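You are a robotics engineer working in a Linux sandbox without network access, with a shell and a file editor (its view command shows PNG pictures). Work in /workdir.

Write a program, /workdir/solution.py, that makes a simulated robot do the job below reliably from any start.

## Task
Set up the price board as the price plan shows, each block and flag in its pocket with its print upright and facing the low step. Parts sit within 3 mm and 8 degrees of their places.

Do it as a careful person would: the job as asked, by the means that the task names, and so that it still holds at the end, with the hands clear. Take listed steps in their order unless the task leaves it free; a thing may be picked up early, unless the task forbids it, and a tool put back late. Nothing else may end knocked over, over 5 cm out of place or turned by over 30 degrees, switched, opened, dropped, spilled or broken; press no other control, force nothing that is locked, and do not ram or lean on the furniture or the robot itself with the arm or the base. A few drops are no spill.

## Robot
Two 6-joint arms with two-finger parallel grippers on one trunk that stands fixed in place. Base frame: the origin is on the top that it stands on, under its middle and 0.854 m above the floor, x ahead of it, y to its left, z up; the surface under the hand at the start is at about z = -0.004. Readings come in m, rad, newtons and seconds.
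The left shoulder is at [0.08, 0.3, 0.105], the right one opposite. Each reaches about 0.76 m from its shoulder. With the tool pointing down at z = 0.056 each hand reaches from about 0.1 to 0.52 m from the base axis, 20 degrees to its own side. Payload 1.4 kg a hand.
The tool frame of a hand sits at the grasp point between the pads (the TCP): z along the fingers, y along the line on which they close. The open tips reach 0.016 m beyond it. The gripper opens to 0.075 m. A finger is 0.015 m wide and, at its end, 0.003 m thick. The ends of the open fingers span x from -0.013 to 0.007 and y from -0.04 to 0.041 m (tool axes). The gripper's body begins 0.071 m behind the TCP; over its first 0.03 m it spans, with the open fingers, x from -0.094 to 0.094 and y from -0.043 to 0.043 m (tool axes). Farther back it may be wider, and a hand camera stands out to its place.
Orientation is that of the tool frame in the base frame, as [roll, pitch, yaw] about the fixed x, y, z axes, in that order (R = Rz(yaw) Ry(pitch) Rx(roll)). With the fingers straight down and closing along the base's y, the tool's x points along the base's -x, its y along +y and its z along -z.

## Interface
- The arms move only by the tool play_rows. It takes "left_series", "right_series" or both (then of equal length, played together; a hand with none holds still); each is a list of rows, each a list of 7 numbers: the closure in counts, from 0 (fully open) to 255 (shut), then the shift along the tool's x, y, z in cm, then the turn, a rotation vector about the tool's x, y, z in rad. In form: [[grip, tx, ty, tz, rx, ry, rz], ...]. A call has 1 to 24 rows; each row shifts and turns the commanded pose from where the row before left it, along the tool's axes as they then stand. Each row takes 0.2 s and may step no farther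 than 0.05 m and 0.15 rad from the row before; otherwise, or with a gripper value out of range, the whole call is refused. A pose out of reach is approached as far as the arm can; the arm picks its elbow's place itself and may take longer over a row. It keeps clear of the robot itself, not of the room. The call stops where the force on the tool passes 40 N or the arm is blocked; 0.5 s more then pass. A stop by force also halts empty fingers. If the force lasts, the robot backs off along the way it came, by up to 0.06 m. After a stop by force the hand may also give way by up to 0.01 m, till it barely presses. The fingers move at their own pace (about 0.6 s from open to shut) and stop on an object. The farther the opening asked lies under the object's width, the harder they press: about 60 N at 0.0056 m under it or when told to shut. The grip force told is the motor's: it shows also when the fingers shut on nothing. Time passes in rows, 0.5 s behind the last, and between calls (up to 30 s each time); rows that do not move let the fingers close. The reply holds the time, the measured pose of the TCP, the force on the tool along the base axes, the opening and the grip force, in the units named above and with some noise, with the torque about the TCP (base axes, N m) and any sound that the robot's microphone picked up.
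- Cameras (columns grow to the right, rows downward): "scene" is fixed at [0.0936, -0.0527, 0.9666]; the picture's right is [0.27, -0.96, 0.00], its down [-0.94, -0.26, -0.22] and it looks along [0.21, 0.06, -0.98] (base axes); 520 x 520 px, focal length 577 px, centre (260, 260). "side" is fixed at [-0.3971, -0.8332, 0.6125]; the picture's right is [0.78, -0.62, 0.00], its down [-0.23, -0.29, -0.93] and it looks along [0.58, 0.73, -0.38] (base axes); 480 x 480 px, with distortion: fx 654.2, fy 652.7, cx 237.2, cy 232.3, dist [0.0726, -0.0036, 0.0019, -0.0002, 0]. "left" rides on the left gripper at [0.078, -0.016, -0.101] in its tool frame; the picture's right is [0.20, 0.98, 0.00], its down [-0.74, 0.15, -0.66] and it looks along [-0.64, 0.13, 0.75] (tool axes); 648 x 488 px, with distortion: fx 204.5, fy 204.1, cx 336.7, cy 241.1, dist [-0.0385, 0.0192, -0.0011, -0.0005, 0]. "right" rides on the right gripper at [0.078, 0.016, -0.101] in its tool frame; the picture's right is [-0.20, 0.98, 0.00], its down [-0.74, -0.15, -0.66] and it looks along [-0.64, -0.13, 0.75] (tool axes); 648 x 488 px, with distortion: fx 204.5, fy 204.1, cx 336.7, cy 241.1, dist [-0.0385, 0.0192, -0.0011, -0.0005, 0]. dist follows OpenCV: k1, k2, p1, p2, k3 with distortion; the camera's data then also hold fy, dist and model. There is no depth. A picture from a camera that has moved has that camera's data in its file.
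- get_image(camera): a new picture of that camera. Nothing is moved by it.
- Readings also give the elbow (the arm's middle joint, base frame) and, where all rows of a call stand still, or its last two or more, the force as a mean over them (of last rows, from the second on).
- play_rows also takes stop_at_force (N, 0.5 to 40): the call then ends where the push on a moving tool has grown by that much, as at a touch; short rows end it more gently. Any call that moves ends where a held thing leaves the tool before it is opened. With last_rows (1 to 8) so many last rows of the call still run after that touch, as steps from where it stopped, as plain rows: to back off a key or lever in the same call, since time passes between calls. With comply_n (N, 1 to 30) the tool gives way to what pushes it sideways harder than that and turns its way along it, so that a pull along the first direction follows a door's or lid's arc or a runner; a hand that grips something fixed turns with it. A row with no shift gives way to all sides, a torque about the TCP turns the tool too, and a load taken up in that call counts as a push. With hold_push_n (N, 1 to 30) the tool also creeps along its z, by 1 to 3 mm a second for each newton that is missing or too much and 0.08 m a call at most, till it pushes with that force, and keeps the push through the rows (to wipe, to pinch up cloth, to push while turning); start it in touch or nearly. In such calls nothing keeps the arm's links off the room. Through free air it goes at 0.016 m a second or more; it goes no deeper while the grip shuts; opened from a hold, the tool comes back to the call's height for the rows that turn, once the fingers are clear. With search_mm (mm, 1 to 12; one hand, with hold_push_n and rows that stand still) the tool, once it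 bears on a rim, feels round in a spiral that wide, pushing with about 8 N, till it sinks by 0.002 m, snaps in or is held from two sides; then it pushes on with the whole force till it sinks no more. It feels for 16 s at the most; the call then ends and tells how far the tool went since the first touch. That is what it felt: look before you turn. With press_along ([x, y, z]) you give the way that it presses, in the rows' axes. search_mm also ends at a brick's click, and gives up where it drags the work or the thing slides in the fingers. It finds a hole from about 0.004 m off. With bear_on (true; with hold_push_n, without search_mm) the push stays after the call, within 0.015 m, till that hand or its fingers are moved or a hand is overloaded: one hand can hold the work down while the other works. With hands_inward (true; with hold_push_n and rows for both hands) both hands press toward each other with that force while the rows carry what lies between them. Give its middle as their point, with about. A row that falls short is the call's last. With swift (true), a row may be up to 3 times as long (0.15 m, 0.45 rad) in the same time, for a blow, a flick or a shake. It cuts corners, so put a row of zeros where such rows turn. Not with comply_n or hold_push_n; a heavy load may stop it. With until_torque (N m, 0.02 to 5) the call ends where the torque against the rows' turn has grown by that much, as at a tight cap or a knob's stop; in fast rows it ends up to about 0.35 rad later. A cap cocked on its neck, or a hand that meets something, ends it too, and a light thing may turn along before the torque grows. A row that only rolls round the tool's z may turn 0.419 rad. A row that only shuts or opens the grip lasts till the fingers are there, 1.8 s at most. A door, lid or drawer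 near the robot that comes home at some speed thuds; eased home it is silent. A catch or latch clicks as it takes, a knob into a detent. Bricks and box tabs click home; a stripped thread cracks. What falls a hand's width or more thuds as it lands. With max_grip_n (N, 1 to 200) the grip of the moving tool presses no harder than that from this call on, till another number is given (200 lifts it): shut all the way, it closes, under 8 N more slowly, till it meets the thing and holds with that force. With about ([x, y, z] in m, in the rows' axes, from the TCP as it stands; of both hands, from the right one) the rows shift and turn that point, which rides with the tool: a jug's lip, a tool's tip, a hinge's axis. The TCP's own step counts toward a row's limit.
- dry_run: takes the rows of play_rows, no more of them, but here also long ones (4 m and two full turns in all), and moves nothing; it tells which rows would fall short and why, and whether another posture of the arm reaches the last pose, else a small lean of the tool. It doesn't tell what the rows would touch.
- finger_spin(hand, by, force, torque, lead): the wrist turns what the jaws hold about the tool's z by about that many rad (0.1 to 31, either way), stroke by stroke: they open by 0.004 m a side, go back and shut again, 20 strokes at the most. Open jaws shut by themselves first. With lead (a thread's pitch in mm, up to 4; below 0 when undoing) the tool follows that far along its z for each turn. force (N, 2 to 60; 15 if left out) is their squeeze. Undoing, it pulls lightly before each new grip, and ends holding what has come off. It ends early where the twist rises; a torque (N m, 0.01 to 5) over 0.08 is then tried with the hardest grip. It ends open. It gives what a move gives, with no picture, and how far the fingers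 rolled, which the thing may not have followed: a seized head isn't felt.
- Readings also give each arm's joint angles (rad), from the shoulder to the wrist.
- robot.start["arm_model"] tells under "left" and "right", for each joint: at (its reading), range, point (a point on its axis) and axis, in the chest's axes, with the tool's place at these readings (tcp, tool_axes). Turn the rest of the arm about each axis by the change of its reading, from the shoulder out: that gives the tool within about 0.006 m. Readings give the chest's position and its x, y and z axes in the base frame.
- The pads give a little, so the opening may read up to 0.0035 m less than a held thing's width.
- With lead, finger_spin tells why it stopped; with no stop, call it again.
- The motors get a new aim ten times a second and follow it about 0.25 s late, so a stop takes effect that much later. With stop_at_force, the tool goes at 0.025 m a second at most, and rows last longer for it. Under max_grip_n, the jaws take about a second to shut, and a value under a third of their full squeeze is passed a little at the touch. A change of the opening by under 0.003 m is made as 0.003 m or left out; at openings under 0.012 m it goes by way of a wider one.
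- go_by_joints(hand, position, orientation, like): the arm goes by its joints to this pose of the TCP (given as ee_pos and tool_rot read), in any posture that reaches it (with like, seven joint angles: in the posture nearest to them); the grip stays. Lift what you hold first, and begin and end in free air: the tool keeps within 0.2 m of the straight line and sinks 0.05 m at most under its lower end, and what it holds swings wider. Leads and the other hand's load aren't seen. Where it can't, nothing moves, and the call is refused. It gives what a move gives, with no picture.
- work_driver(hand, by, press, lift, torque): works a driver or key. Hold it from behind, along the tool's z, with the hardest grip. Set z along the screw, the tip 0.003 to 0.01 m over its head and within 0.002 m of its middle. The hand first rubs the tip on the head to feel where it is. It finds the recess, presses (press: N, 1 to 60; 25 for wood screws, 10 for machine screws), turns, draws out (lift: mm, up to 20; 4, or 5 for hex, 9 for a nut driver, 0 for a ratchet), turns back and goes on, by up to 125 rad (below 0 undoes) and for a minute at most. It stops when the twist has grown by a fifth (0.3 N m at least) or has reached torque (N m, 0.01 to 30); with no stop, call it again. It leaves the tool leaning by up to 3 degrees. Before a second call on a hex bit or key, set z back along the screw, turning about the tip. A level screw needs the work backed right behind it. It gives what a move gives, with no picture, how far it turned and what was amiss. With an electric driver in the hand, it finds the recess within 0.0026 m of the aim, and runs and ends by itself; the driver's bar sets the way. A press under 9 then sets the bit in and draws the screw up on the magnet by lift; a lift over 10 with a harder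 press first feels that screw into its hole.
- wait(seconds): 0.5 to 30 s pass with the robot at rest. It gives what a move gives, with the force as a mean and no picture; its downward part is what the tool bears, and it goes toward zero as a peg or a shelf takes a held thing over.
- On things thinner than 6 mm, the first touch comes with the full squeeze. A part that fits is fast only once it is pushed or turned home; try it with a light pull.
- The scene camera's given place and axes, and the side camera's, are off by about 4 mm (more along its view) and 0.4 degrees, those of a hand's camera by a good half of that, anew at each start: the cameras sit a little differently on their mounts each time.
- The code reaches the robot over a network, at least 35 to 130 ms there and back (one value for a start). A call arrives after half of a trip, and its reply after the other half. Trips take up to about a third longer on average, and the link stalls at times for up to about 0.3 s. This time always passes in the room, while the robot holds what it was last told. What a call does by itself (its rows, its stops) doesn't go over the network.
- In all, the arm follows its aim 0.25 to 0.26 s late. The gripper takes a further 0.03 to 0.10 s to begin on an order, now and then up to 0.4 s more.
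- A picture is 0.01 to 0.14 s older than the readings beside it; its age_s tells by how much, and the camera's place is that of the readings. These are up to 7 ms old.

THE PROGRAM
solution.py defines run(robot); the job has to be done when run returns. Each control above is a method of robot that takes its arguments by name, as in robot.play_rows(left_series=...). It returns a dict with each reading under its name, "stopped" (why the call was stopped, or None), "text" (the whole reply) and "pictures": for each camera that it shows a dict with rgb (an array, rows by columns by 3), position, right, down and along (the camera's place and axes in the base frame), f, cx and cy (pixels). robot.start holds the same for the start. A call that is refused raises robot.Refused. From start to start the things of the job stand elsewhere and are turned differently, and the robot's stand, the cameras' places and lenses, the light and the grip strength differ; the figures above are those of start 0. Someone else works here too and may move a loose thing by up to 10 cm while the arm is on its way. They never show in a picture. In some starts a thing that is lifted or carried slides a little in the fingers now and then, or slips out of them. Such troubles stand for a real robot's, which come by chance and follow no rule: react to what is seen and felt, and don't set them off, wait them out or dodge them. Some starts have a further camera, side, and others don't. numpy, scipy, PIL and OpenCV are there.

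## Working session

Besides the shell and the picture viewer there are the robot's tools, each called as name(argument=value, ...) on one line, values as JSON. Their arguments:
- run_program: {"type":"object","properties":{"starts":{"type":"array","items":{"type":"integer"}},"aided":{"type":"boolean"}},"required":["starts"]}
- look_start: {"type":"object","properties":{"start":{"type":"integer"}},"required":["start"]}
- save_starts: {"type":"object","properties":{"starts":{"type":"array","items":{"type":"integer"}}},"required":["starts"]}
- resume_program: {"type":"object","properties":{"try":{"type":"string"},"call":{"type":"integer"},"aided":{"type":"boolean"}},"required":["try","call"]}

Start 0 reads:
time_s: 0.0
left_ee_pos: [0.3986, 0.297, 0.119]
left_tool_rot: [-3.136, -0.005, -3.14]
left_wrist_force: [-0.2, 0.7, -0.3]
left_torque: [0.0, 0.0, 0.02]
left_gripper_width: 0.075
left_grip_force: 0.0
left_joint angles: [0.005, 0.438, 0.0, 1.314, 1.395, 1.566, 0.007]
left_elbow: [0.1919, 0.2991, 0.3441]
right_ee_pos: [0.3984, -0.2968, 0.12]
right_tool_rot: [3.136, -0.028, -3.138]
right_wrist_force: [0.9, 1.0, -0.2]
right_torque: [-0.01, 0.0, -0.02]
right_gripper_width: 0.075
right_grip_force: 0.0
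right_joint angles: [0.007, 0.461, 0.0, 1.279, 1.429, 1.566, 0.002]
right_elbow: [0.1981, -0.2991, 0.3411]
chest position: [-0.0001, 0.0, 0.105]
chest axes: [[1.0, 0.0, 0.0], [0.0, 1.0, 0.0], [0.0, 0.0, 1.0]]
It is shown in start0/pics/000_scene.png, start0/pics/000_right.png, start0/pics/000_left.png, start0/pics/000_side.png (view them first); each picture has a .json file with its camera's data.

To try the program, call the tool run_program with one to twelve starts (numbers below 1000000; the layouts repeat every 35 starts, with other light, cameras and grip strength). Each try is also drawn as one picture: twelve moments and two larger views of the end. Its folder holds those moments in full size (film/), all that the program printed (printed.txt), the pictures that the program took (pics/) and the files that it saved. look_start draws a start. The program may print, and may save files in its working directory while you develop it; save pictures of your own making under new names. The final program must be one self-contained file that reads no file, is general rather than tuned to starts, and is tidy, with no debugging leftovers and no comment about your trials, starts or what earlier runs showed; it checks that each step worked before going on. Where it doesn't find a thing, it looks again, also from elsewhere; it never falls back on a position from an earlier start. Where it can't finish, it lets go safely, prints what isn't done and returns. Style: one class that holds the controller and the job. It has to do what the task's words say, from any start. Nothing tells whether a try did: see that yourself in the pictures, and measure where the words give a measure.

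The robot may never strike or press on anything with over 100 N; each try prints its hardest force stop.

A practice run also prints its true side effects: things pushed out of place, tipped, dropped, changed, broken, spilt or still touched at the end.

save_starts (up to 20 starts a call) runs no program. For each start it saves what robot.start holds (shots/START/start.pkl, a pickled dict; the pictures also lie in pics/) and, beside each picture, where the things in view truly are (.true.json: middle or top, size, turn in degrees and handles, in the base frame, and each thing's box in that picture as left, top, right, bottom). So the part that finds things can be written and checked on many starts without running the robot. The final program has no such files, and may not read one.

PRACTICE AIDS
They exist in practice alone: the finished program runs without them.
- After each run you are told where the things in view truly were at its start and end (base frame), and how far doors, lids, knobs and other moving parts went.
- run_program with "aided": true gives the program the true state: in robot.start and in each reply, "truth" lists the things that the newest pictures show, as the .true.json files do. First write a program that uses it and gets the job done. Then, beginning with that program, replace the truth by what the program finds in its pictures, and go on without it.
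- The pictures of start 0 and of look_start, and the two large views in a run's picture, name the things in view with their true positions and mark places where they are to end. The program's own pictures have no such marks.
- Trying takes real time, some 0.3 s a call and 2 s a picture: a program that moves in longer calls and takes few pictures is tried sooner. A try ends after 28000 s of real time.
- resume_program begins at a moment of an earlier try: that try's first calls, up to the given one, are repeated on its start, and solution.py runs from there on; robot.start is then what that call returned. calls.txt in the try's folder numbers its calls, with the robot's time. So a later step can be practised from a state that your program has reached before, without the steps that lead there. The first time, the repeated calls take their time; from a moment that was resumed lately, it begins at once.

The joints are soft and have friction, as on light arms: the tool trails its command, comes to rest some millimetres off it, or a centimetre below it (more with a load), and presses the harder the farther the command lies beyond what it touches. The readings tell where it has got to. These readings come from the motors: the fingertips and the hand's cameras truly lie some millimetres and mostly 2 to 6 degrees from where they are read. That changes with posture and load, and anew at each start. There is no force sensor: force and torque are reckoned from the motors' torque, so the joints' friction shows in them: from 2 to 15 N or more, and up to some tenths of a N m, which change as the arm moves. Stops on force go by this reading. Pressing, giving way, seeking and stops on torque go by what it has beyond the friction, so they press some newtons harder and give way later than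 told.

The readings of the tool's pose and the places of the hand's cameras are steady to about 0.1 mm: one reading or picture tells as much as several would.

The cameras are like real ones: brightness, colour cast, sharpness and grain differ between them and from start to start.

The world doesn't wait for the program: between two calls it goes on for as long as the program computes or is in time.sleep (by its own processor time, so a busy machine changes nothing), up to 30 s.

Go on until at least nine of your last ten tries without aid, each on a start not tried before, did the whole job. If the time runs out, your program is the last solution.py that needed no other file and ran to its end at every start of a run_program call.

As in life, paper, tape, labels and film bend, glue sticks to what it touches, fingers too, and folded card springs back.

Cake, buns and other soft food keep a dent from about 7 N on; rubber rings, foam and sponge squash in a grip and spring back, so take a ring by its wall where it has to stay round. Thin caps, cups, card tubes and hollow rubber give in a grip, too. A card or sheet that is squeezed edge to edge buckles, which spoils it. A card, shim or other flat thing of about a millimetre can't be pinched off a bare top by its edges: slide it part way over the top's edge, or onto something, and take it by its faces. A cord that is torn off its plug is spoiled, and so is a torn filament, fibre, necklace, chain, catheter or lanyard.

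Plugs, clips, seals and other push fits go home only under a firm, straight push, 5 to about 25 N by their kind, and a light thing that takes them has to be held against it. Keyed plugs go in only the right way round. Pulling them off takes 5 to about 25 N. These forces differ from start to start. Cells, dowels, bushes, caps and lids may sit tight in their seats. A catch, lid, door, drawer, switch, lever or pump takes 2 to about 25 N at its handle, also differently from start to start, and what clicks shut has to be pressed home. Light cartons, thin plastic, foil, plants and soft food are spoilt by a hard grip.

```bash
cd /workdir; ls -laR . | head -50; cat start0/pics/*.json
```

```text
.:
total 16
drwxr-xr-x  4 agent agent 4096 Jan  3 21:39 .
drwxr-xr-x 22 root  root  4096 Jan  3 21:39 ..
drwxr-xr-x  2 agent agent 4096 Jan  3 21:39 pics
drwxr-xr-x  3 agent agent 4096 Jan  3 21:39 start0

./pics:
total 8
drwxr-xr-x 2 agent agent 4096 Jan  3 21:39 .
drwxr-xr-x 4 agent agent 4096 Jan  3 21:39 ..

./start0:
total 12
drwxr-xr-x 3 agent agent 4096 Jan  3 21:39 .
drwxr-xr-x 4 agent agent 4096 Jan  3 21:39 ..
drwxr-xr-x 2 agent agent 4096 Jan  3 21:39 pics

./start0/pics:
total 1660
drwxr-xr-x 2 agent agent   4096 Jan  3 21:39 .
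drwxr-xr-x 3 agent agent   4096 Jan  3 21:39 ..
-rw-r--r-- 1 agent agent    277 Jan  1  1970 000_left.json
-rw-r--r-- 1 agent agent 404893 Jan  1  1970 000_left.png
-rw-r--r-- 1 agent agent    278 Jan  1  1970 000_right.json
-rw-r--r-- 1 agent agent 434244 Jan  1  1970 000_right.png
-rw-r--r-- 1 agent agent    198 Jan  1  1970 000_scene.json
-rw-r--r-- 1 agent agent 437391 Jan  1  1970 000_scene.png
-rw-r--r-- 1 agent agent    279 Jan  1  1970 000_side.json
-rw-r--r-- 1 agent agent 389863 Jan  1  1970 000_side.png
{"position": [0.3198, 0.2814, 0.2191], "right": [-0.2042, 0.9789, -0.004], "down": [0.7417, 0.1574, 0.652], "along": [0.6389, 0.1302, -0.7582], "f": 204.5, "cx": 336.7, "cy": 241.1, "fy": 204.1, "dist": [-0.0385, 0.0192, -0.0011, -0.0005, 0], "model": "radial", "age_s": 0.038}{"position": [0.3228, -0.2814, 0.2229], "right": [0.199, 0.98, -0.0005], "down": [0.7577, -0.1536, 0.6342], "along": [0.6215, -0.1266, -0.7731], "f": 204.5, "cx": 336.7, "cy": 241.1, "fy": 204.1, "dist": [-0.0385, 0.0192, -0.0011, -0.0005, 0], "model": "radial", "age_s": 0.026}{"position": [0.0936, -0.0527, 0.9666], "right": [0.2661, -0.9639, 0.0], "down": [-0.9408, -0.2597, -0.2176], "along": [0.2098, 0.0579, -0.976], "f": 577.0, "cx": 260.0, "cy": 260.0, "age_s": 0.079}{"position": [-0.3971, -0.8332, 0.6125], "right": [0.7831, -0.6219, 0.0], "down": [-0.2336, -0.2941, -0.9268], "along": [0.5764, 0.7258, -0.3756], "f": 654.2, "cx": 237.2, "cy": 232.3, "fy": 652.7, "dist": [0.0726, -0.0036, 0.0019, -0.0002, 0], "model": "radial", "age_s": 0.107}
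```

View /workdir/start0/pics/000_scene.png

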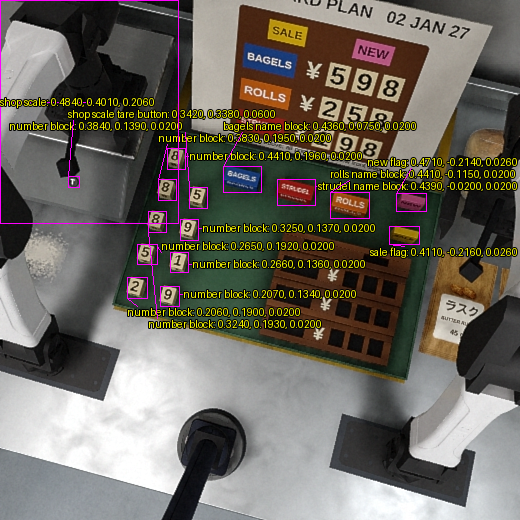

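View /workdir/start0/pics/000_right.png

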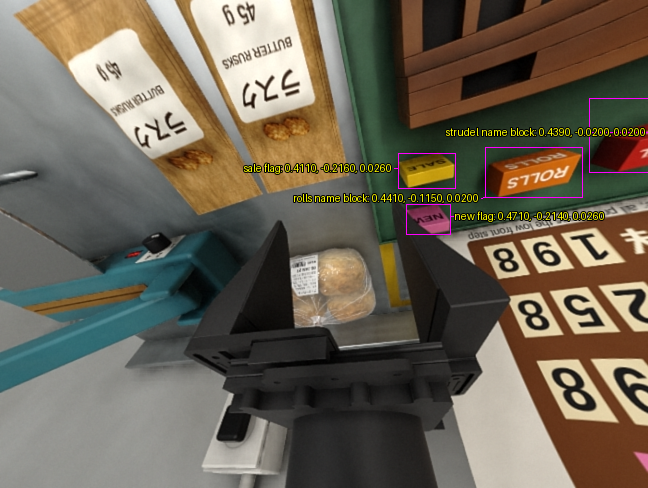

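View /workdir/start0/pics/000_left.png

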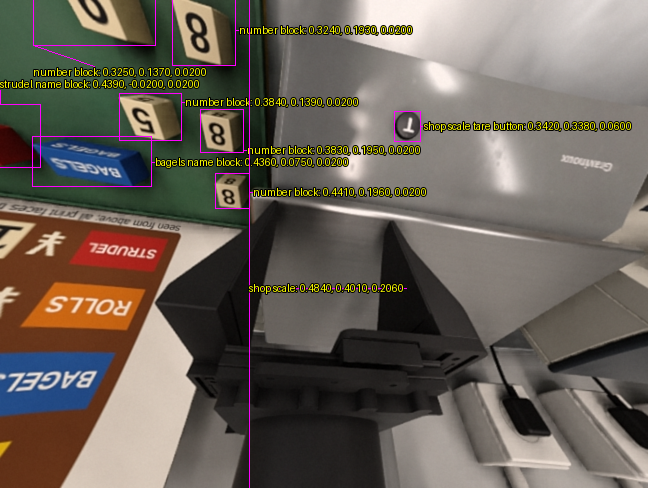

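View /workdir/start0/pics/000_side.png

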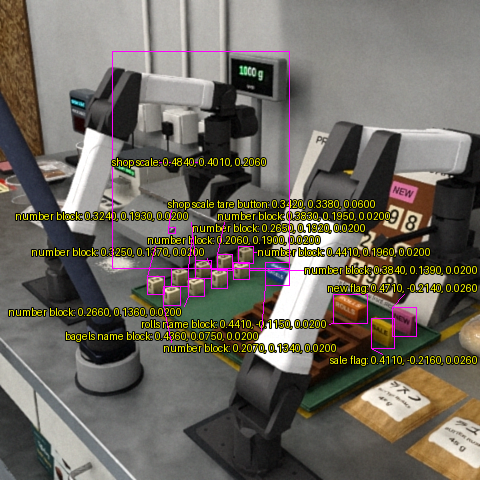

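save_starts(starts=[0,1,2,3,4,5,6,7,8,9,10,11,12,13,14,15,16,17,18,19])

```text
shots/0: start.pkl, pics/000_scene.true.json, pics/000_right.true.json, pics/000_left.true.json, pics/000_side.true.json
shots/1: start.pkl, pics/000_scene.true.json, pics/000_right.true.json, pics/000_left.true.json, pics/000_side.true.json
shots/2: start.pkl, pics/000_scene.true.json, pics/000_right.true.json, pics/000_left.true.json, pics/000_side.true.json
shots/3: start.pkl, pics/000_scene.true.json, pics/000_right.true.json, pics/000_left.true.json, pics/000_side.true.json
shots/4: start.pkl, pics/000_scene.true.json, pics/000_right.true.json, pics/000_left.true.json, pics/000_side.true.json
shots/5: start.pkl, pics/000_scene.true.json, pics/000_right.true.json, pics/000_left.true.json, pics/000_side.true.json
shots/6: start.pkl, pics/000_scene.true.json, pics/000_right.true.json, pics/000_left.true.json, pics/000_side.true.json
shots/7: start.pkl, pics/000_scene.true.json, pics/000_right.true.json, pics/000_left.true.json, pics/000_side.true.json
shots/8: start.pkl, pics/000_scene.true.json, pics/000_right.true.json, pics/000_left.true.json, pics/000_side.true.json
shots/9: start.pkl, pics/000_scene.true.json, pics/000_right.true.json, pics/000_left.true.json, pics/000_side.true.json
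shots/10: start.pkl, pics/000_scene.true.json, pics/000_right.true.json, pics/000_left.true.json, pics/000_side.true.json
shots/11: start.pkl, pics/000_scene.true.json, pics/000_right.true.json, pics/000_left.true.json, pics/000_side.true.json
shots/12: start.pkl, pics/000_scene.true.json, pics/000_right.true.json, pics/000_left.true.json, pics/000_side.true.json
shots/13: start.pkl, pics/000_scene.true.json, pics/000_right.true.json, pics/000_left.true.json, pics/000_side.true.json
shots/14: start.pkl, pics/000_scene.true.json, pics/000_right.true.json, pics/000_left.true.json, pics/000_side.true.json
shots/15: start.pkl, pics/000_scene.true.json, pics/000_right.true.json, pics/000_left.true.json, pics/000_side.true.json
shots/16: start.pkl, pics/000_scene.true.json, pics/000_right.true.json, pics/000_left.true.json, pics/000_side.true.json
shots/17: start.pkl, pics/000_scene.true.json, pics/000_right.true.json, pics/000_left.true.json, pics/000_side.true.json
shots/18: start.pkl, pics/000_scene.true.json, pics/000_right.true.json, pics/000_left.true.json, pics/000_side.true.json
shots/19: start.pkl, pics/000_scene.true.json, pics/000_right.true.json, pics/000_left.true.json, pics/000_side.true.json
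```

```bash
cd /workdir; ls -R shots | head -40; cat shots/0/pics/*scene*.true.json; nproc; free -g; python3 -c "import cv2, scipy, numpy, PIL; print(cv2.__version__, scipy.__version__, numpy.__version__, PIL.__version__)"; python3 --version; pip list 2>/dev/null; fc-list | head -50
```

```text
shots:
0
1
10
11
12
13
14
15
16
17
18
19
2
3
4
5
6
7
8
9

shots/0:
pics
start.pkl

shots/0/pics:
000_left.json
000_left.png
000_left.true.json
000_right.json
000_right.png
000_right.true.json
000_scene.json
000_scene.png
000_scene.true.json
000_side.json
000_side.png
000_side.true.json

{"time_s": 0.0, "things": [{"name": "strudel name block", "centre": [0.439, -0.02, 0.02], "size": [0.06, 0.026, 0.026], "yaw": -89.0, "tilt": 0, "foot_top_z": [0.007, 0.033], "box": [277, 179, 315, 205]}, {"name": "number block", "centre": [0.266, 0.136, 0.02], "size": [0.022, 0.026, 0.026], "yaw": -89.0, "tilt": 0, "foot_top_z": [0.007, 0.033], "box": [170, 252, 188, 272]}, {"name": "number block", "centre": [0.325, 0.137, 0.02], "size": [0.022, 0.026, 0.026], "yaw": -89.0, "tilt": 0, "foot_top_z": [0.007, 0.033], "box": [180, 219, 198, 240]}, {"name": "number block", "centre": [0.441, 0.196, 0.02], "size": [0.022, 0.026, 0.026], "yaw": -89.0, "tilt": 0, "foot_top_z": [0.007, 0.033], "box": [167, 148, 185, 169]}, {"name": "rolls name block", "centre": [0.441, -0.115, 0.02], "size": [0.06, 0.026, 0.026], "yaw": -89.0, "tilt": 0, "foot_top_z": [0.007, 0.033], "box": [330, 192, 369, 218]}, {"name": "number block", "centre": [0.206, 0.19, 0.02], "size": [0.022, 0.026, 0.026], "yaw": -89.0, "tilt": 0, "foot_top_z": [0.007, 0.033], "box": [127, 277, 147, 298]}, {"name": "number block", "centre": [0.265, 0.192, 0.02], "size": [0.022, 0.026, 0.026], "yaw": -89.0, "tilt": 0, "foot_top_z": [0.007, 0.033],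 "box": [137, 244, 157, 264]}, {"name": "number block", "centre": [0.383, 0.195, 0.02], "size": [0.022, 0.026, 0.026], "yaw": -89.0, "tilt": 0, "foot_top_z": [0.007, 0.033], "box": [158, 179, 176, 200]}, {"name": "bagels name block", "centre": [0.436, 0.075, 0.02], "size": [0.06, 0.026, 0.026], "yaw": -89.0, "tilt": 0, "foot_top_z": [0.007, 0.033], "box": [223, 166, 261, 192]}, {"name": "number block", "centre": [0.384, 0.139, 0.02], "size": [0.022, 0.026, 0.026], "yaw": -89.0, "tilt": 0, "foot_top_z": [0.007, 0.033], "box": [189, 187, 207, 208]}, {"name": "number block", "centre": [0.207, 0.134, 0.02], "size": [0.022, 0.026, 0.026], "yaw": -89.0, "tilt": 0, "foot_top_z": [0.007, 0.033], "box": [160, 286, 179, 306]}, {"name": "number block", "centre": [0.324, 0.193, 0.02], "size": [0.022, 0.026, 0.026], "yaw": -89.0, "tilt": 0, "foot_top_z": [0.007, 0.033], "box": [148, 211, 166, 232]}, {"name": "sale flag", "centre": [0.411, -0.216, 0.026], "size": [0.04, 0.012, 0.038], "yaw": -89.0, "tilt": 0, "foot_top_z": [0.007, 0.045], "box": [389, 226, 419, 244]}, {"name": "new flag", "centre": [0.471, -0.214, 0.026], "size": [0.04, 0.012, 0.038], "yaw": -89.0, "tilt": 0, "foot_top_z": [0.007, 0.045], "box": [396, 193, 426, 211]}, {"name": "shop scale tare button", "centre": [0.342, 0.338, 0.06], "handles": [[0.341, 0.338, 0.062]], "moves": "slides", "axis": [0.51, 0.01, -0.86], "now": -0.0, "shut_open": [0.0, 0.002], "box": [68, 176, 79, 187]}, {"name": "shop scale", "centre": [0.484, 0.401, 0.206], "size": [0.32, 0.36, 0.42], "yaw": -89.0, "tilt": 0, "foot_top_z": [-0.004, 0.416], "box": [0, 0, 178, 223]}]}2
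               total        used        free      shared  buff/cache   available
Mem:               3           0           3           0           0           3
Swap:              0           0           0
4.12.0 1.16.1 2.3.5 12.3.0
Python 3.13.15bash: fc-list: command not found
```

save_starts(starts=[20,21,22,23,24,25,26,27,28,29,30,31,32,33,34,35,36,37,38,39])

```text
shots/20: start.pkl, pics/000_scene.true.json, pics/000_right.true.json, pics/000_left.true.json, pics/000_side.true.json
shots/21: start.pkl, pics/000_scene.true.json, pics/000_right.true.json, pics/000_left.true.json, pics/000_side.true.json
shots/22: start.pkl, pics/000_scene.true.json, pics/000_right.true.json, pics/000_left.true.json, pics/000_side.true.json
shots/23: start.pkl, pics/000_scene.true.json, pics/000_right.true.json, pics/000_left.true.json, pics/000_side.true.json
shots/24: start.pkl, pics/000_scene.true.json, pics/000_right.true.json, pics/000_left.true.json, pics/000_side.true.json
shots/25: start.pkl, pics/000_scene.true.json, pics/000_right.true.json, pics/000_left.true.json, pics/000_side.true.json
shots/26: start.pkl, pics/000_scene.true.json, pics/000_right.true.json, pics/000_left.true.json, pics/000_side.true.json
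shots/27: start.pkl, pics/000_scene.true.json, pics/000_right.true.json, pics/000_left.true.json, pics/000_side.true.json
shots/28: start.pkl, pics/000_scene.true.json, pics/000_right.true.json, pics/000_left.true.json, pics/000_side.true.json
shots/29: start.pkl, pics/000_scene.true.json, pics/000_right.true.json, pics/000_left.true.json, pics/000_side.true.json
shots/30: start.pkl, pics/000_scene.true.json, pics/000_right.true.json, pics/000_left.true.json, pics/000_side.true.json
shots/31: start.pkl, pics/000_scene.true.json, pics/000_right.true.json, pics/000_left.true.json, pics/000_side.true.json
shots/32: start.pkl, pics/000_scene.true.json, pics/000_right.true.json, pics/000_left.true.json, pics/000_side.true.json
shots/33: start.pkl, pics/000_scene.true.json, pics/000_right.true.json, pics/000_left.true.json, pics/000_side.true.json
shots/34: start.pkl, pics/000_scene.true.json, pics/000_right.true.json, pics/000_left.true.json, pics/000_side.true.json
shots/35: start.pkl, pics/000_scene.true.json, pics/000_right.true.json, pics/000_left.true.json, pics/000_side.true.json
shots/36: start.pkl, pics/000_scene.true.json, pics/000_right.true.json, pics/000_left.true.json, pics/000_side.true.json
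shots/37: start.pkl, pics/000_scene.true.json, pics/000_right.true.json, pics/000_left.true.json, pics/000_side.true.json
shots/38: start.pkl, pics/000_scene.true.json, pics/000_right.true.json, pics/000_left.true.json, pics/000_side.true.json
shots/39: start.pkl, pics/000_scene.true.json, pics/000_right.true.json, pics/000_left.true.json, pics/000_side.true.json
```

View /workdir/tmp/m0.png

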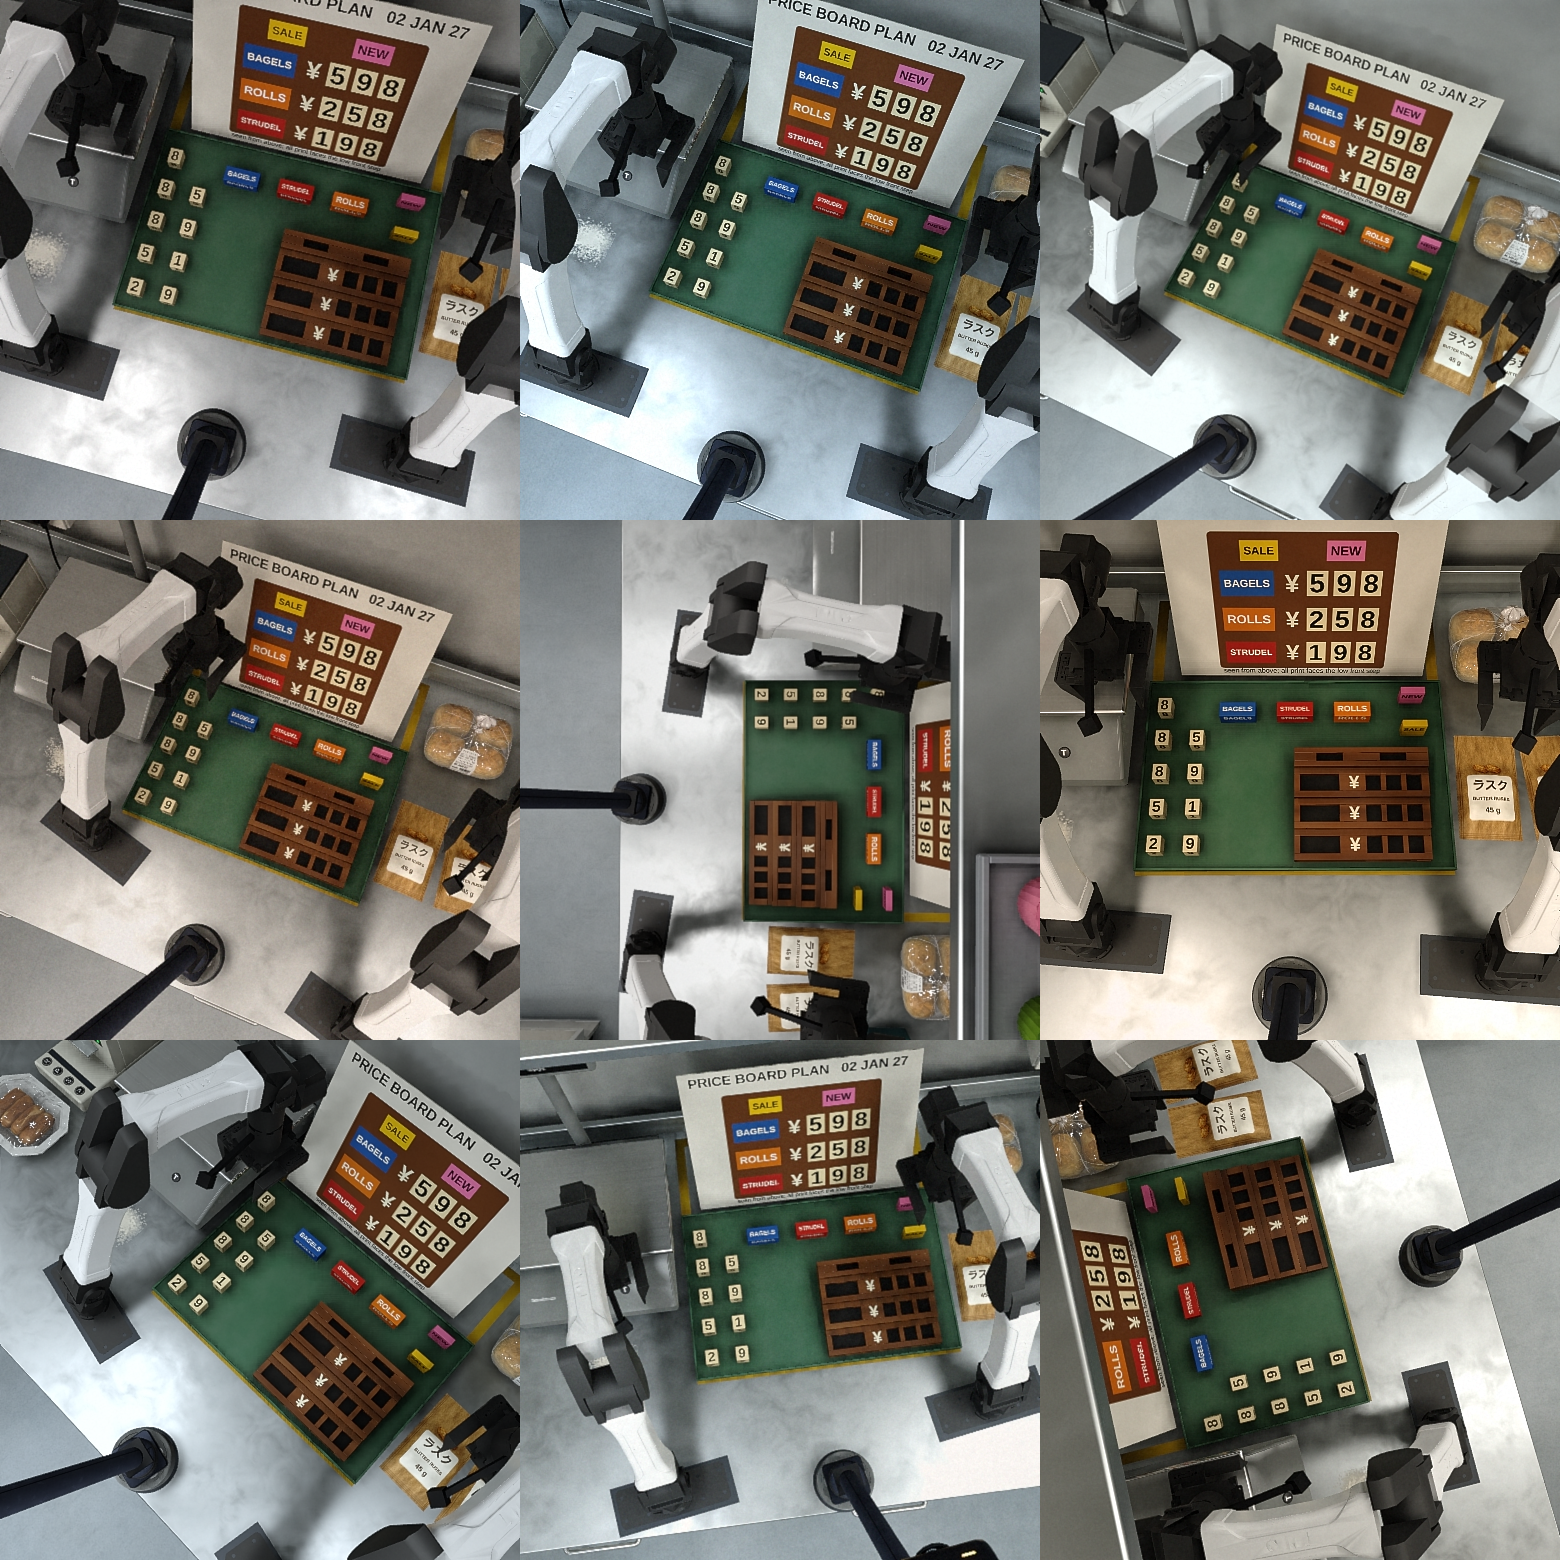

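View /workdir/tmp/s0.png

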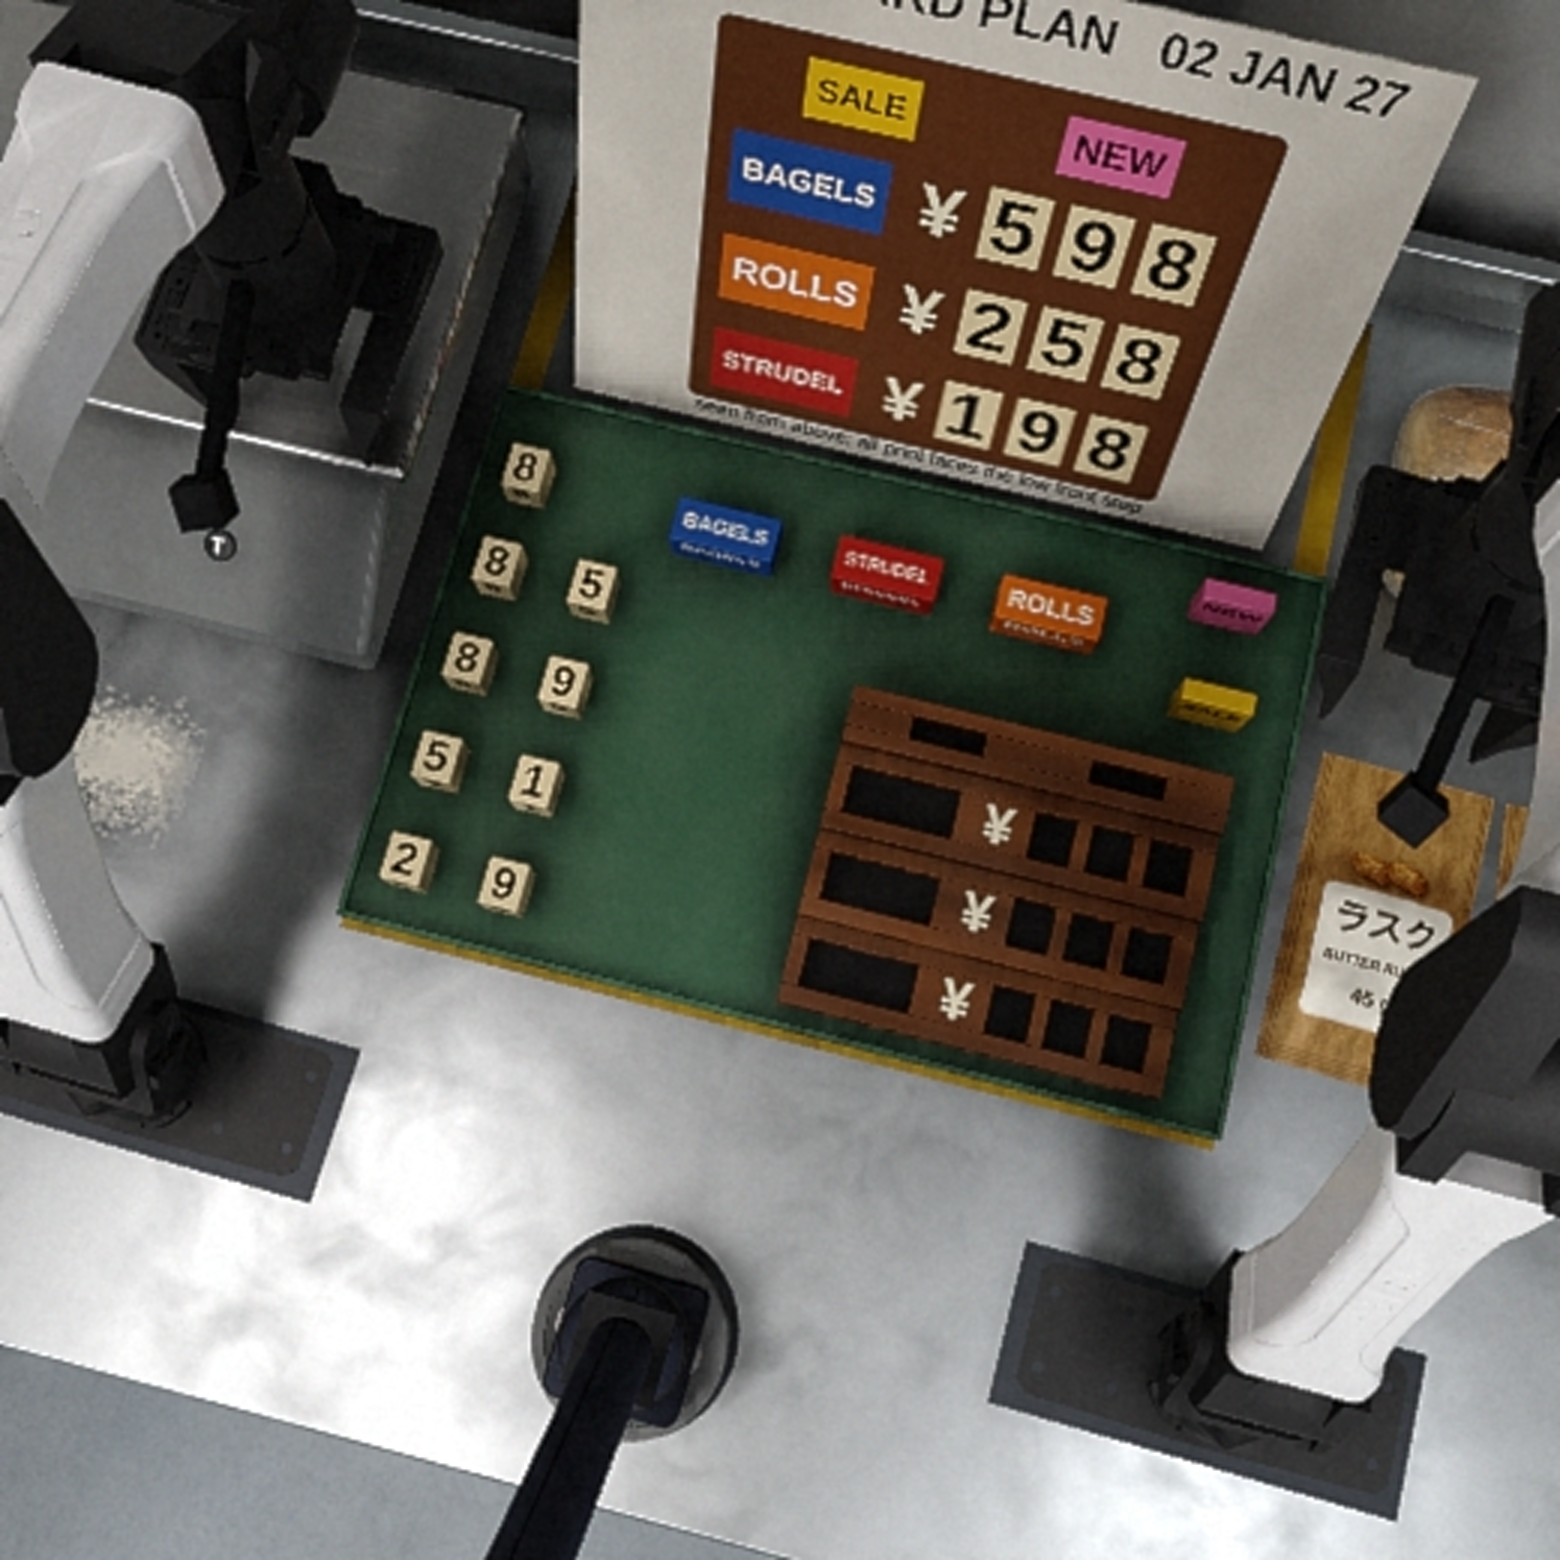

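```bash
cd /workdir; cat > tmp/geo.py <<'E'
import numpy as np, cv2, pickle, json, glob
def load(i): return pickle.load(open(f'/workdir/shots/{i}/start.pkl','rb'))
def truth(i):
    out={}
    for f in glob.glob(f'/workdir/shots/{i}/pics/*.true.json'):
        for t in json.load(open(f))['things']:
            out[(t['name'],tuple(t['centre']))]=t
    return list(out.values())
def project(cam,P):
    P=np.asarray(P,float)-cam['position']
    z=P@np.asarray(cam['along']); x=P@np.asarray(cam['right'])/z; y=P@np.asarray(cam['down'])/z
    if 'dist' in cam and cam['dist'] is not None:
        k1,k2,p1,p2,k3=cam['dist']; r=x*x+y*y; s=1+k1*r+k2*r*r+k3*r**3
        x,y=x*s+2*p1*x*y+p2*(r+2*x*x), y*s+p1*(r+2*y*y)+2*p2*x*y
    return np.stack([cam['f']*x+cam['cx'],cam.get('fy',cam['f'])*y+cam['cy']],-1)
def ortho(cam,z,x0,x1,y0,y1,res):
    xs=np.arange(x1,x0,-res); ys=np.arange(y1,y0,-res)
    X,Y=np.meshgrid(xs,ys,indexing='ij')
    uv=project(cam,np.stack([X,Y,np.full_like(X,z)],-1)).astype(np.float32)
    return cv2.remap(cam['rgb'],uv[...,0],uv[...,1],cv2.INTER_CUBIC)
E
python3 -c "
import sys;sys.path.insert(0,'tmp')
from mont import *
from geo import *
ims=[]
for i in range(40):
    d=load(i); c=d['pictures']['scene']
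    im=ortho(c,0.03,0.08,0.72,-0.38,0.38,0.002)[...,::-1].copy()
    cv2.putText(im,str(i),(5,25),0,0.9,(0,255,255),2)
    ims.append(im)
    T=truth(i)
    g=lambda n:[t for t in T if n in t['name']]
    print(i,list(d['pictures']),c['position'],c['f'],c.get('model'),c['rgb'].shape,len(g('number')),g('bagels')[0]['centre'],g('bagels')[0]['yaw'],g('sale')[0]['centre'],set(t['name'] for t in T if not any(k in t['name'] for k in ['block','flag','scale'])), d['left_ee_pos'], d['right_ee_pos'])
mont(ims[:20],'tmp/m0.png',4);mont(ims[20:],'tmp/m1.png',4)
"
```

```text
0 ['scene', 'right', 'left', 'side'] [ 0.0936 -0.0527  0.9666] 577.0 None (520, 520, 3) 9 [0.436, 0.075, 0.02] -89.0 [0.411, -0.216, 0.026] set() [0.3986, 0.297, 0.119] [0.3984, -0.2968, 0.12]
1 ['scene', 'right', 'left', 'side'] [ 0.069  -0.0646  0.9385] 545.8 None (520, 520, 3) 9 [0.486, 0.078, 0.018] -92.0 [0.446, -0.211, 0.024] {'rusk pouch'} [0.3973, 0.2973, 0.1132] [0.3977, -0.2969, 0.1197]
2 ['scene', 'right', 'left', 'side'] [ 0.0361 -0.1322  0.9769] 523.5 None (520, 520, 3) 9 [0.447, 0.181, 0.019] -78.0 [0.476, -0.109, 0.025] {'rusk pouch'} [0.3976, 0.2975, 0.1157] [0.3955, -0.2971, 0.1228]
3 ['scene', 'right', 'left', 'side'] [ 0.0676 -0.0979  1.0035] 517.1 None (520, 520, 3) 9 [0.426, 0.203, 0.019] -76.0 [0.466, -0.086, 0.025] {'rusk pouch'} [0.3972, 0.2971, 0.1132] [0.3973, -0.2971, 0.1204]
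4 ['scene', 'right', 'left', 'side'] [0.3111 0.0809 1.0231] 490.0 None (520, 520, 3) 9 [0.465, 0.165, 0.022] -81.0 [0.477, -0.126, 0.028] {'rusk pouch'} [0.397, 0.297, 0.1245] [0.3977, -0.297, 0.1199]
5 ['scene', 'right', 'left', 'side'] [-0.0104 -0.0175  0.944 ] 612.0 None (520, 520, 3) 9 [0.439, 0.122, 0.017] -86.0 [0.43, -0.169, 0.023] {'rusk pouch'} [0.3959, 0.2969, 0.1162] [0.3982, -0.2969, 0.1199]
6 ['scene', 'right', 'left', 'side'] [ 0.1447 -0.1321  0.9906] 556.6 None (520, 520, 3) 9 [0.458, 0.158, 0.02] -78.0 [0.485, -0.132, 0.026] {'rusk pouch'} [0.3972, 0.295, 0.1188] [0.3974, -0.2967, 0.1198]
7 ['scene', 'right', 'left', 'side'] [0.008  0.1151 1.3256] 714.3 None (520, 520, 3) 9 [0.484, 0.014, 0.019] -99.0 [0.407, -0.267, 0.025] {'rusk pouch'} [0.3979, 0.2968, 0.1028] [0.3975, -0.2967, 0.1206]
8 ['scene', 'right', 'left', 'side'] [0.2783 0.1163 0.9798] 543.0 None (520, 520, 3) 9 [0.436, 0.074, 0.021] -89.0 [0.407, -0.217, 0.027] set() [0.3973, 0.2971, 0.1239] [0.3979, -0.2966, 0.1199]
9 ['scene', 'right', 'left', 'side'] [-0.1558  0.0479  1.2465] 714.3 None (520, 520, 3) 9 [0.441, 0.085, 0.021] -90.0 [0.41, -0.205, 0.027] {'rusk pouch'} [0.3976, 0.2968, 0.1191] [0.3975, -0.2975, 0.1209]
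10 ['scene', 'right', 'left', 'side'] [ 0.0314 -0.129   0.9689] 588.1 None (520, 520, 3) 9 [0.446, 0.16, 0.021] -78.0 [0.473, -0.13, 0.027] {'rusk pouch'} [0.3962, 0.2967, 0.1423] [0.3983, -0.2968, 0.1187]
11 ['scene', 'right', 'left', 'side'] [0.2419 0.0554 1.014 ] 523.8 None (520, 520, 3) 9 [0.493, 0.018, 0.021] -99.0 [0.418, -0.264, 0.027] {'rusk pouch'} [0.3968, 0.2973, 0.1133] [0.3973, -0.2968, 0.1203]
12 ['scene', 'right', 'left', 'side'] [ 0.1324 -0.0262  1.007 ] 589.1 None (520, 520, 3) 9 [0.428, 0.148, 0.021] -81.0 [0.44, -0.143, 0.027] {'rusk pouch'} [0.3965, 0.2972, 0.135] [0.3976, -0.2968, 0.1197]
13 ['scene', 'right', 'left', 'side'] [0.1347 0.1913 0.944 ] 532.1 None (520, 520, 3) 9 [0.457, 0.1, 0.02] -85.0 [0.448, -0.192, 0.026] {'rusk pouch'} [0.3979, 0.2972, 0.1176] [0.398, -0.2965, 0.1198]
14 ['scene', 'right', 'left', 'side'] [ 0.0123 -0.1261  0.9745] 518.8 None (520, 520, 3) 9 [0.42, 0.163, 0.016] -80.0 [0.44, -0.128, 0.022] {'rusk pouch'} [0.3956, 0.297, 0.1146] [0.397, -0.2969, 0.1204]
15 ['scene', 'right', 'left', 'side'] [ 0.077  -0.1454  0.9498] 519.9 None (520, 520, 3) 9 [0.466, 0.119, 0.017] -86.0 [0.453, -0.173, 0.023] {'rusk pouch'} [0.3987, 0.2972, 0.1149] [0.3995, -0.2968, 0.1259]
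16 ['scene', 'right', 'left', 'side'] [0.1137 0.2619 0.9723] 583.8 None (520, 520, 3) 9 [0.471, -0.014, 0.022] -102.0 [0.38, -0.291, 0.028] {'price board'} [0.3964, 0.2967, 0.1136] [0.3976, -0.2975, 0.12]
17 ['scene', 'right', 'left', 'side'] [ 0.1501 -0.042   0.9911] 529.6 None (520, 520, 3) 9 [0.468, 0.132, 0.023] -85.0 [0.46, -0.159, 0.029] {'rusk pouch'} [0.3967, 0.2971, 0.1142] [0.398, -0.2969, 0.1183]
18 ['scene', 'right', 'left', 'side'] [-0.005   0.0029  0.925 ] 630.3 None (520, 520, 3) 9 [0.467, 0.118, 0.014] -84.0 [0.467, -0.173, 0.02] {'rusk pouch'} [0.3981, 0.2968, 0.1164] [0.3969, -0.2973, 0.1216]
19 ['scene', 'right', 'left', 'side'] [ 0.1469 -0.1024  0.9851] 544.5 None (520, 520, 3) 9 [0.467, 0.138, 0.022] -81.0 [0.481, -0.154, 0.028] {'rusk pouch'} [0.3969, 0.297, 0.127] [0.3975, -0.2963, 0.1192]
20 ['scene', 'right', 'left', 'side'] [2.000e-04 4.270e-02 9.588e-01] 588.3 None (520, 520, 3) 9 [0.432, 0.135, 0.022] -82.0 [0.442, -0.157, 0.028] {'rusk pouch'} [0.3981, 0.2964, 0.1211] [0.3977, -0.2973, 0.1243]
21 ['scene', 'right', 'left', 'side'] [0.1071 0.1152 0.9727] 550.6 None (520, 520, 3) 9 [0.491, 0.055, 0.019] -95.0 [0.437, -0.231, 0.025] {'rusk pouch'} [0.3977, 0.2965, 0.1045] [0.3974, -0.2972, 0.1207]
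22 ['scene', 'right', 'left', 'side'] [0.0547 0.0334 0.9482] 612.3 None (520, 520, 3) 9 [0.48, 0.109, 0.021] -87.0 [0.465, -0.182, 0.027] {'rusk pouch'} [0.3971, 0.2971, 0.1129] [0.3975, -0.297, 0.1201]
23 ['scene', 'right', 'left', 'side'] [0.0174 0.0276 0.9661] 595.5 None (520, 520, 3) 9 [0.433, 0.132, 0.021] -84.0 [0.431, -0.16, 0.027] {'rusk pouch'} [0.3971, 0.2967, 0.1199] [0.3968, -0.2974, 0.1217]
24 ['scene', 'right', 'left', 'side'] [-0.0077  0.0302  0.9681] 665.5 None (520, 520, 3) 9 [0.487, -0.012, 0.022] -102.0 [0.398, -0.29, 0.028] {'price board'} [0.3975, 0.2965, 0.1132] [0.3977, -0.297, 0.12]
25 ['scene', 'right', 'left', 'side'] [ 0.1234 -0.1255  1.0072] 539.6 None (520, 520, 3) 9 [0.417, 0.172, 0.018] -76.0 [0.454, -0.117, 0.024] {'rusk pouch'} [0.398, 0.297, 0.1223] [0.3976, -0.297, 0.118]
26 ['scene', 'right', 'left', 'side'] [0.1042 0.126  0.9868] 563.6 None (520, 520, 3) 9 [0.483, 0.022, 0.022] -96.0 [0.423, -0.264, 0.028] {'rusk pouch'} [0.3969, 0.297, 0.1073] [0.3981, -0.2969, 0.1193]
27 ['scene', 'right', 'left', 'side'] [0.0508 0.0892 0.9966] 612.1 None (520, 520, 3) 9 [0.473, -0.036, 0.019] -102.0 [0.38, -0.313, 0.025] {'price board'} [0.3948, 0.2969, 0.1128] [0.3984, -0.2969, 0.1192]
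28 ['scene', 'right', 'left', 'side'] [ 0.1176 -0.0836  0.9688] 531.7 None (520, 520, 3) 9 [0.462, 0.124, 0.014] -83.0 [0.464, -0.168, 0.02] {'rusk pouch'} [0.3979, 0.2967, 0.1141] [0.3976, -0.2969, 0.1204]
29 ['scene', 'right', 'left', 'side'] [-0.0254  0.1218  1.2972] 714.3 None (520, 520, 3) 9 [0.439, 0.119, 0.016] -85.0 [0.431, -0.172, 0.022] {'rusk pouch'} [0.3968, 0.2996, 0.1164] [0.3958, -0.2973, 0.1234]
30 ['scene', 'right', 'left', 'side'] [-0.0264  0.0559  0.9596] 668.8 None (520, 520, 3) 9 [0.476, -0.014, 0.017] -102.0 [0.382, -0.291, 0.023] {'price board'} [0.3969, 0.2966, 0.1097] [0.3982, -0.2968, 0.1186]
31 ['scene', 'right', 'left', 'side'] [ 0.076  -0.2444  0.9633] 563.8 None (520, 520, 3) 9 [0.432, 0.176, 0.015] -76.0 [0.471, -0.113, 0.021] {'rusk pouch'} [0.3977, 0.2969, 0.1139] [0.3977, -0.2976, 0.1201]
32 ['scene', 'right', 'left', 'side'] [0.1559 0.1524 0.9935] 568.2 None (520, 520, 3) 9 [0.472, 0.025, 0.021] -95.0 [0.417, -0.261, 0.027] {'rusk pouch'} [0.3973, 0.2972, 0.1118] [0.3978, -0.297, 0.1185]
33 ['scene', 'right', 'left', 'side'] [0.1633 0.1108 1.0238] 571.5 None (520, 520, 3) 9 [0.473, -0.03, 0.023] -101.0 [0.384, -0.307, 0.029] {'price board'} [0.397, 0.297, 0.1044] [0.3978, -0.2963, 0.1186]
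34 ['scene', 'right', 'left', 'side'] [0.1049 0.0104 0.9738] 597.1 None (520, 520, 3) 9 [0.456, 0.12, 0.021] -83.0 [0.459, -0.172, 0.027] {'rusk pouch'} [0.3978, 0.2967, 0.1186] [0.3979, -0.297, 0.1194]
35 ['scene', 'right', 'left', 'side'] [ 0.0483 -0.0495  0.9557] 596.4 None (520, 520, 3) 9 [0.436, 0.075, 0.021] -89.0 [0.411, -0.216, 0.027] set() [0.3983, 0.2967, 0.1192] [0.3981, -0.2969, 0.12]
36 ['scene', 'right', 'left', 'side'] [ 0.1854 -0.2069  0.9409] 511.5 None (520, 520, 3) 9 [0.486, 0.078, 0.018] -92.0 [0.446, -0.211, 0.024] {'rusk pouch'} [0.3971, 0.2973, 0.1133] [0.3977, -0.2969, 0.1198]
37 ['scene', 'right', 'left', 'side'] [ 0.0071 -0.1021  0.9695] 531.6 None (520, 520, 3) 9 [0.447, 0.181, 0.018] -78.0 [0.476, -0.109, 0.024] {'rusk pouch'} [0.3976, 0.2974, 0.1156] [0.3957, -0.2968, 0.1229]
38 ['scene', 'right', 'left', 'side'] [ 0.0253 -0.0608  0.9933] 544.6 None (520, 520, 3) 9 [0.426, 0.203, 0.019] -76.0 [0.466, -0.086, 0.025] {'rusk pouch'} [0.3974, 0.297, 0.1132] [0.3974, -0.2972, 0.1204]
39 ['scene', 'right', 'left', 'side'] [ 0.1525 -0.1762  0.9932] 557.8 None (520, 520, 3) 9 [0.465, 0.165, 0.02] -81.0 [0.477, -0.126, 0.026] {'rusk pouch'} [0.3984, 0.2967, 0.1193] [0.3974, -0.2968, 0.1201]
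```

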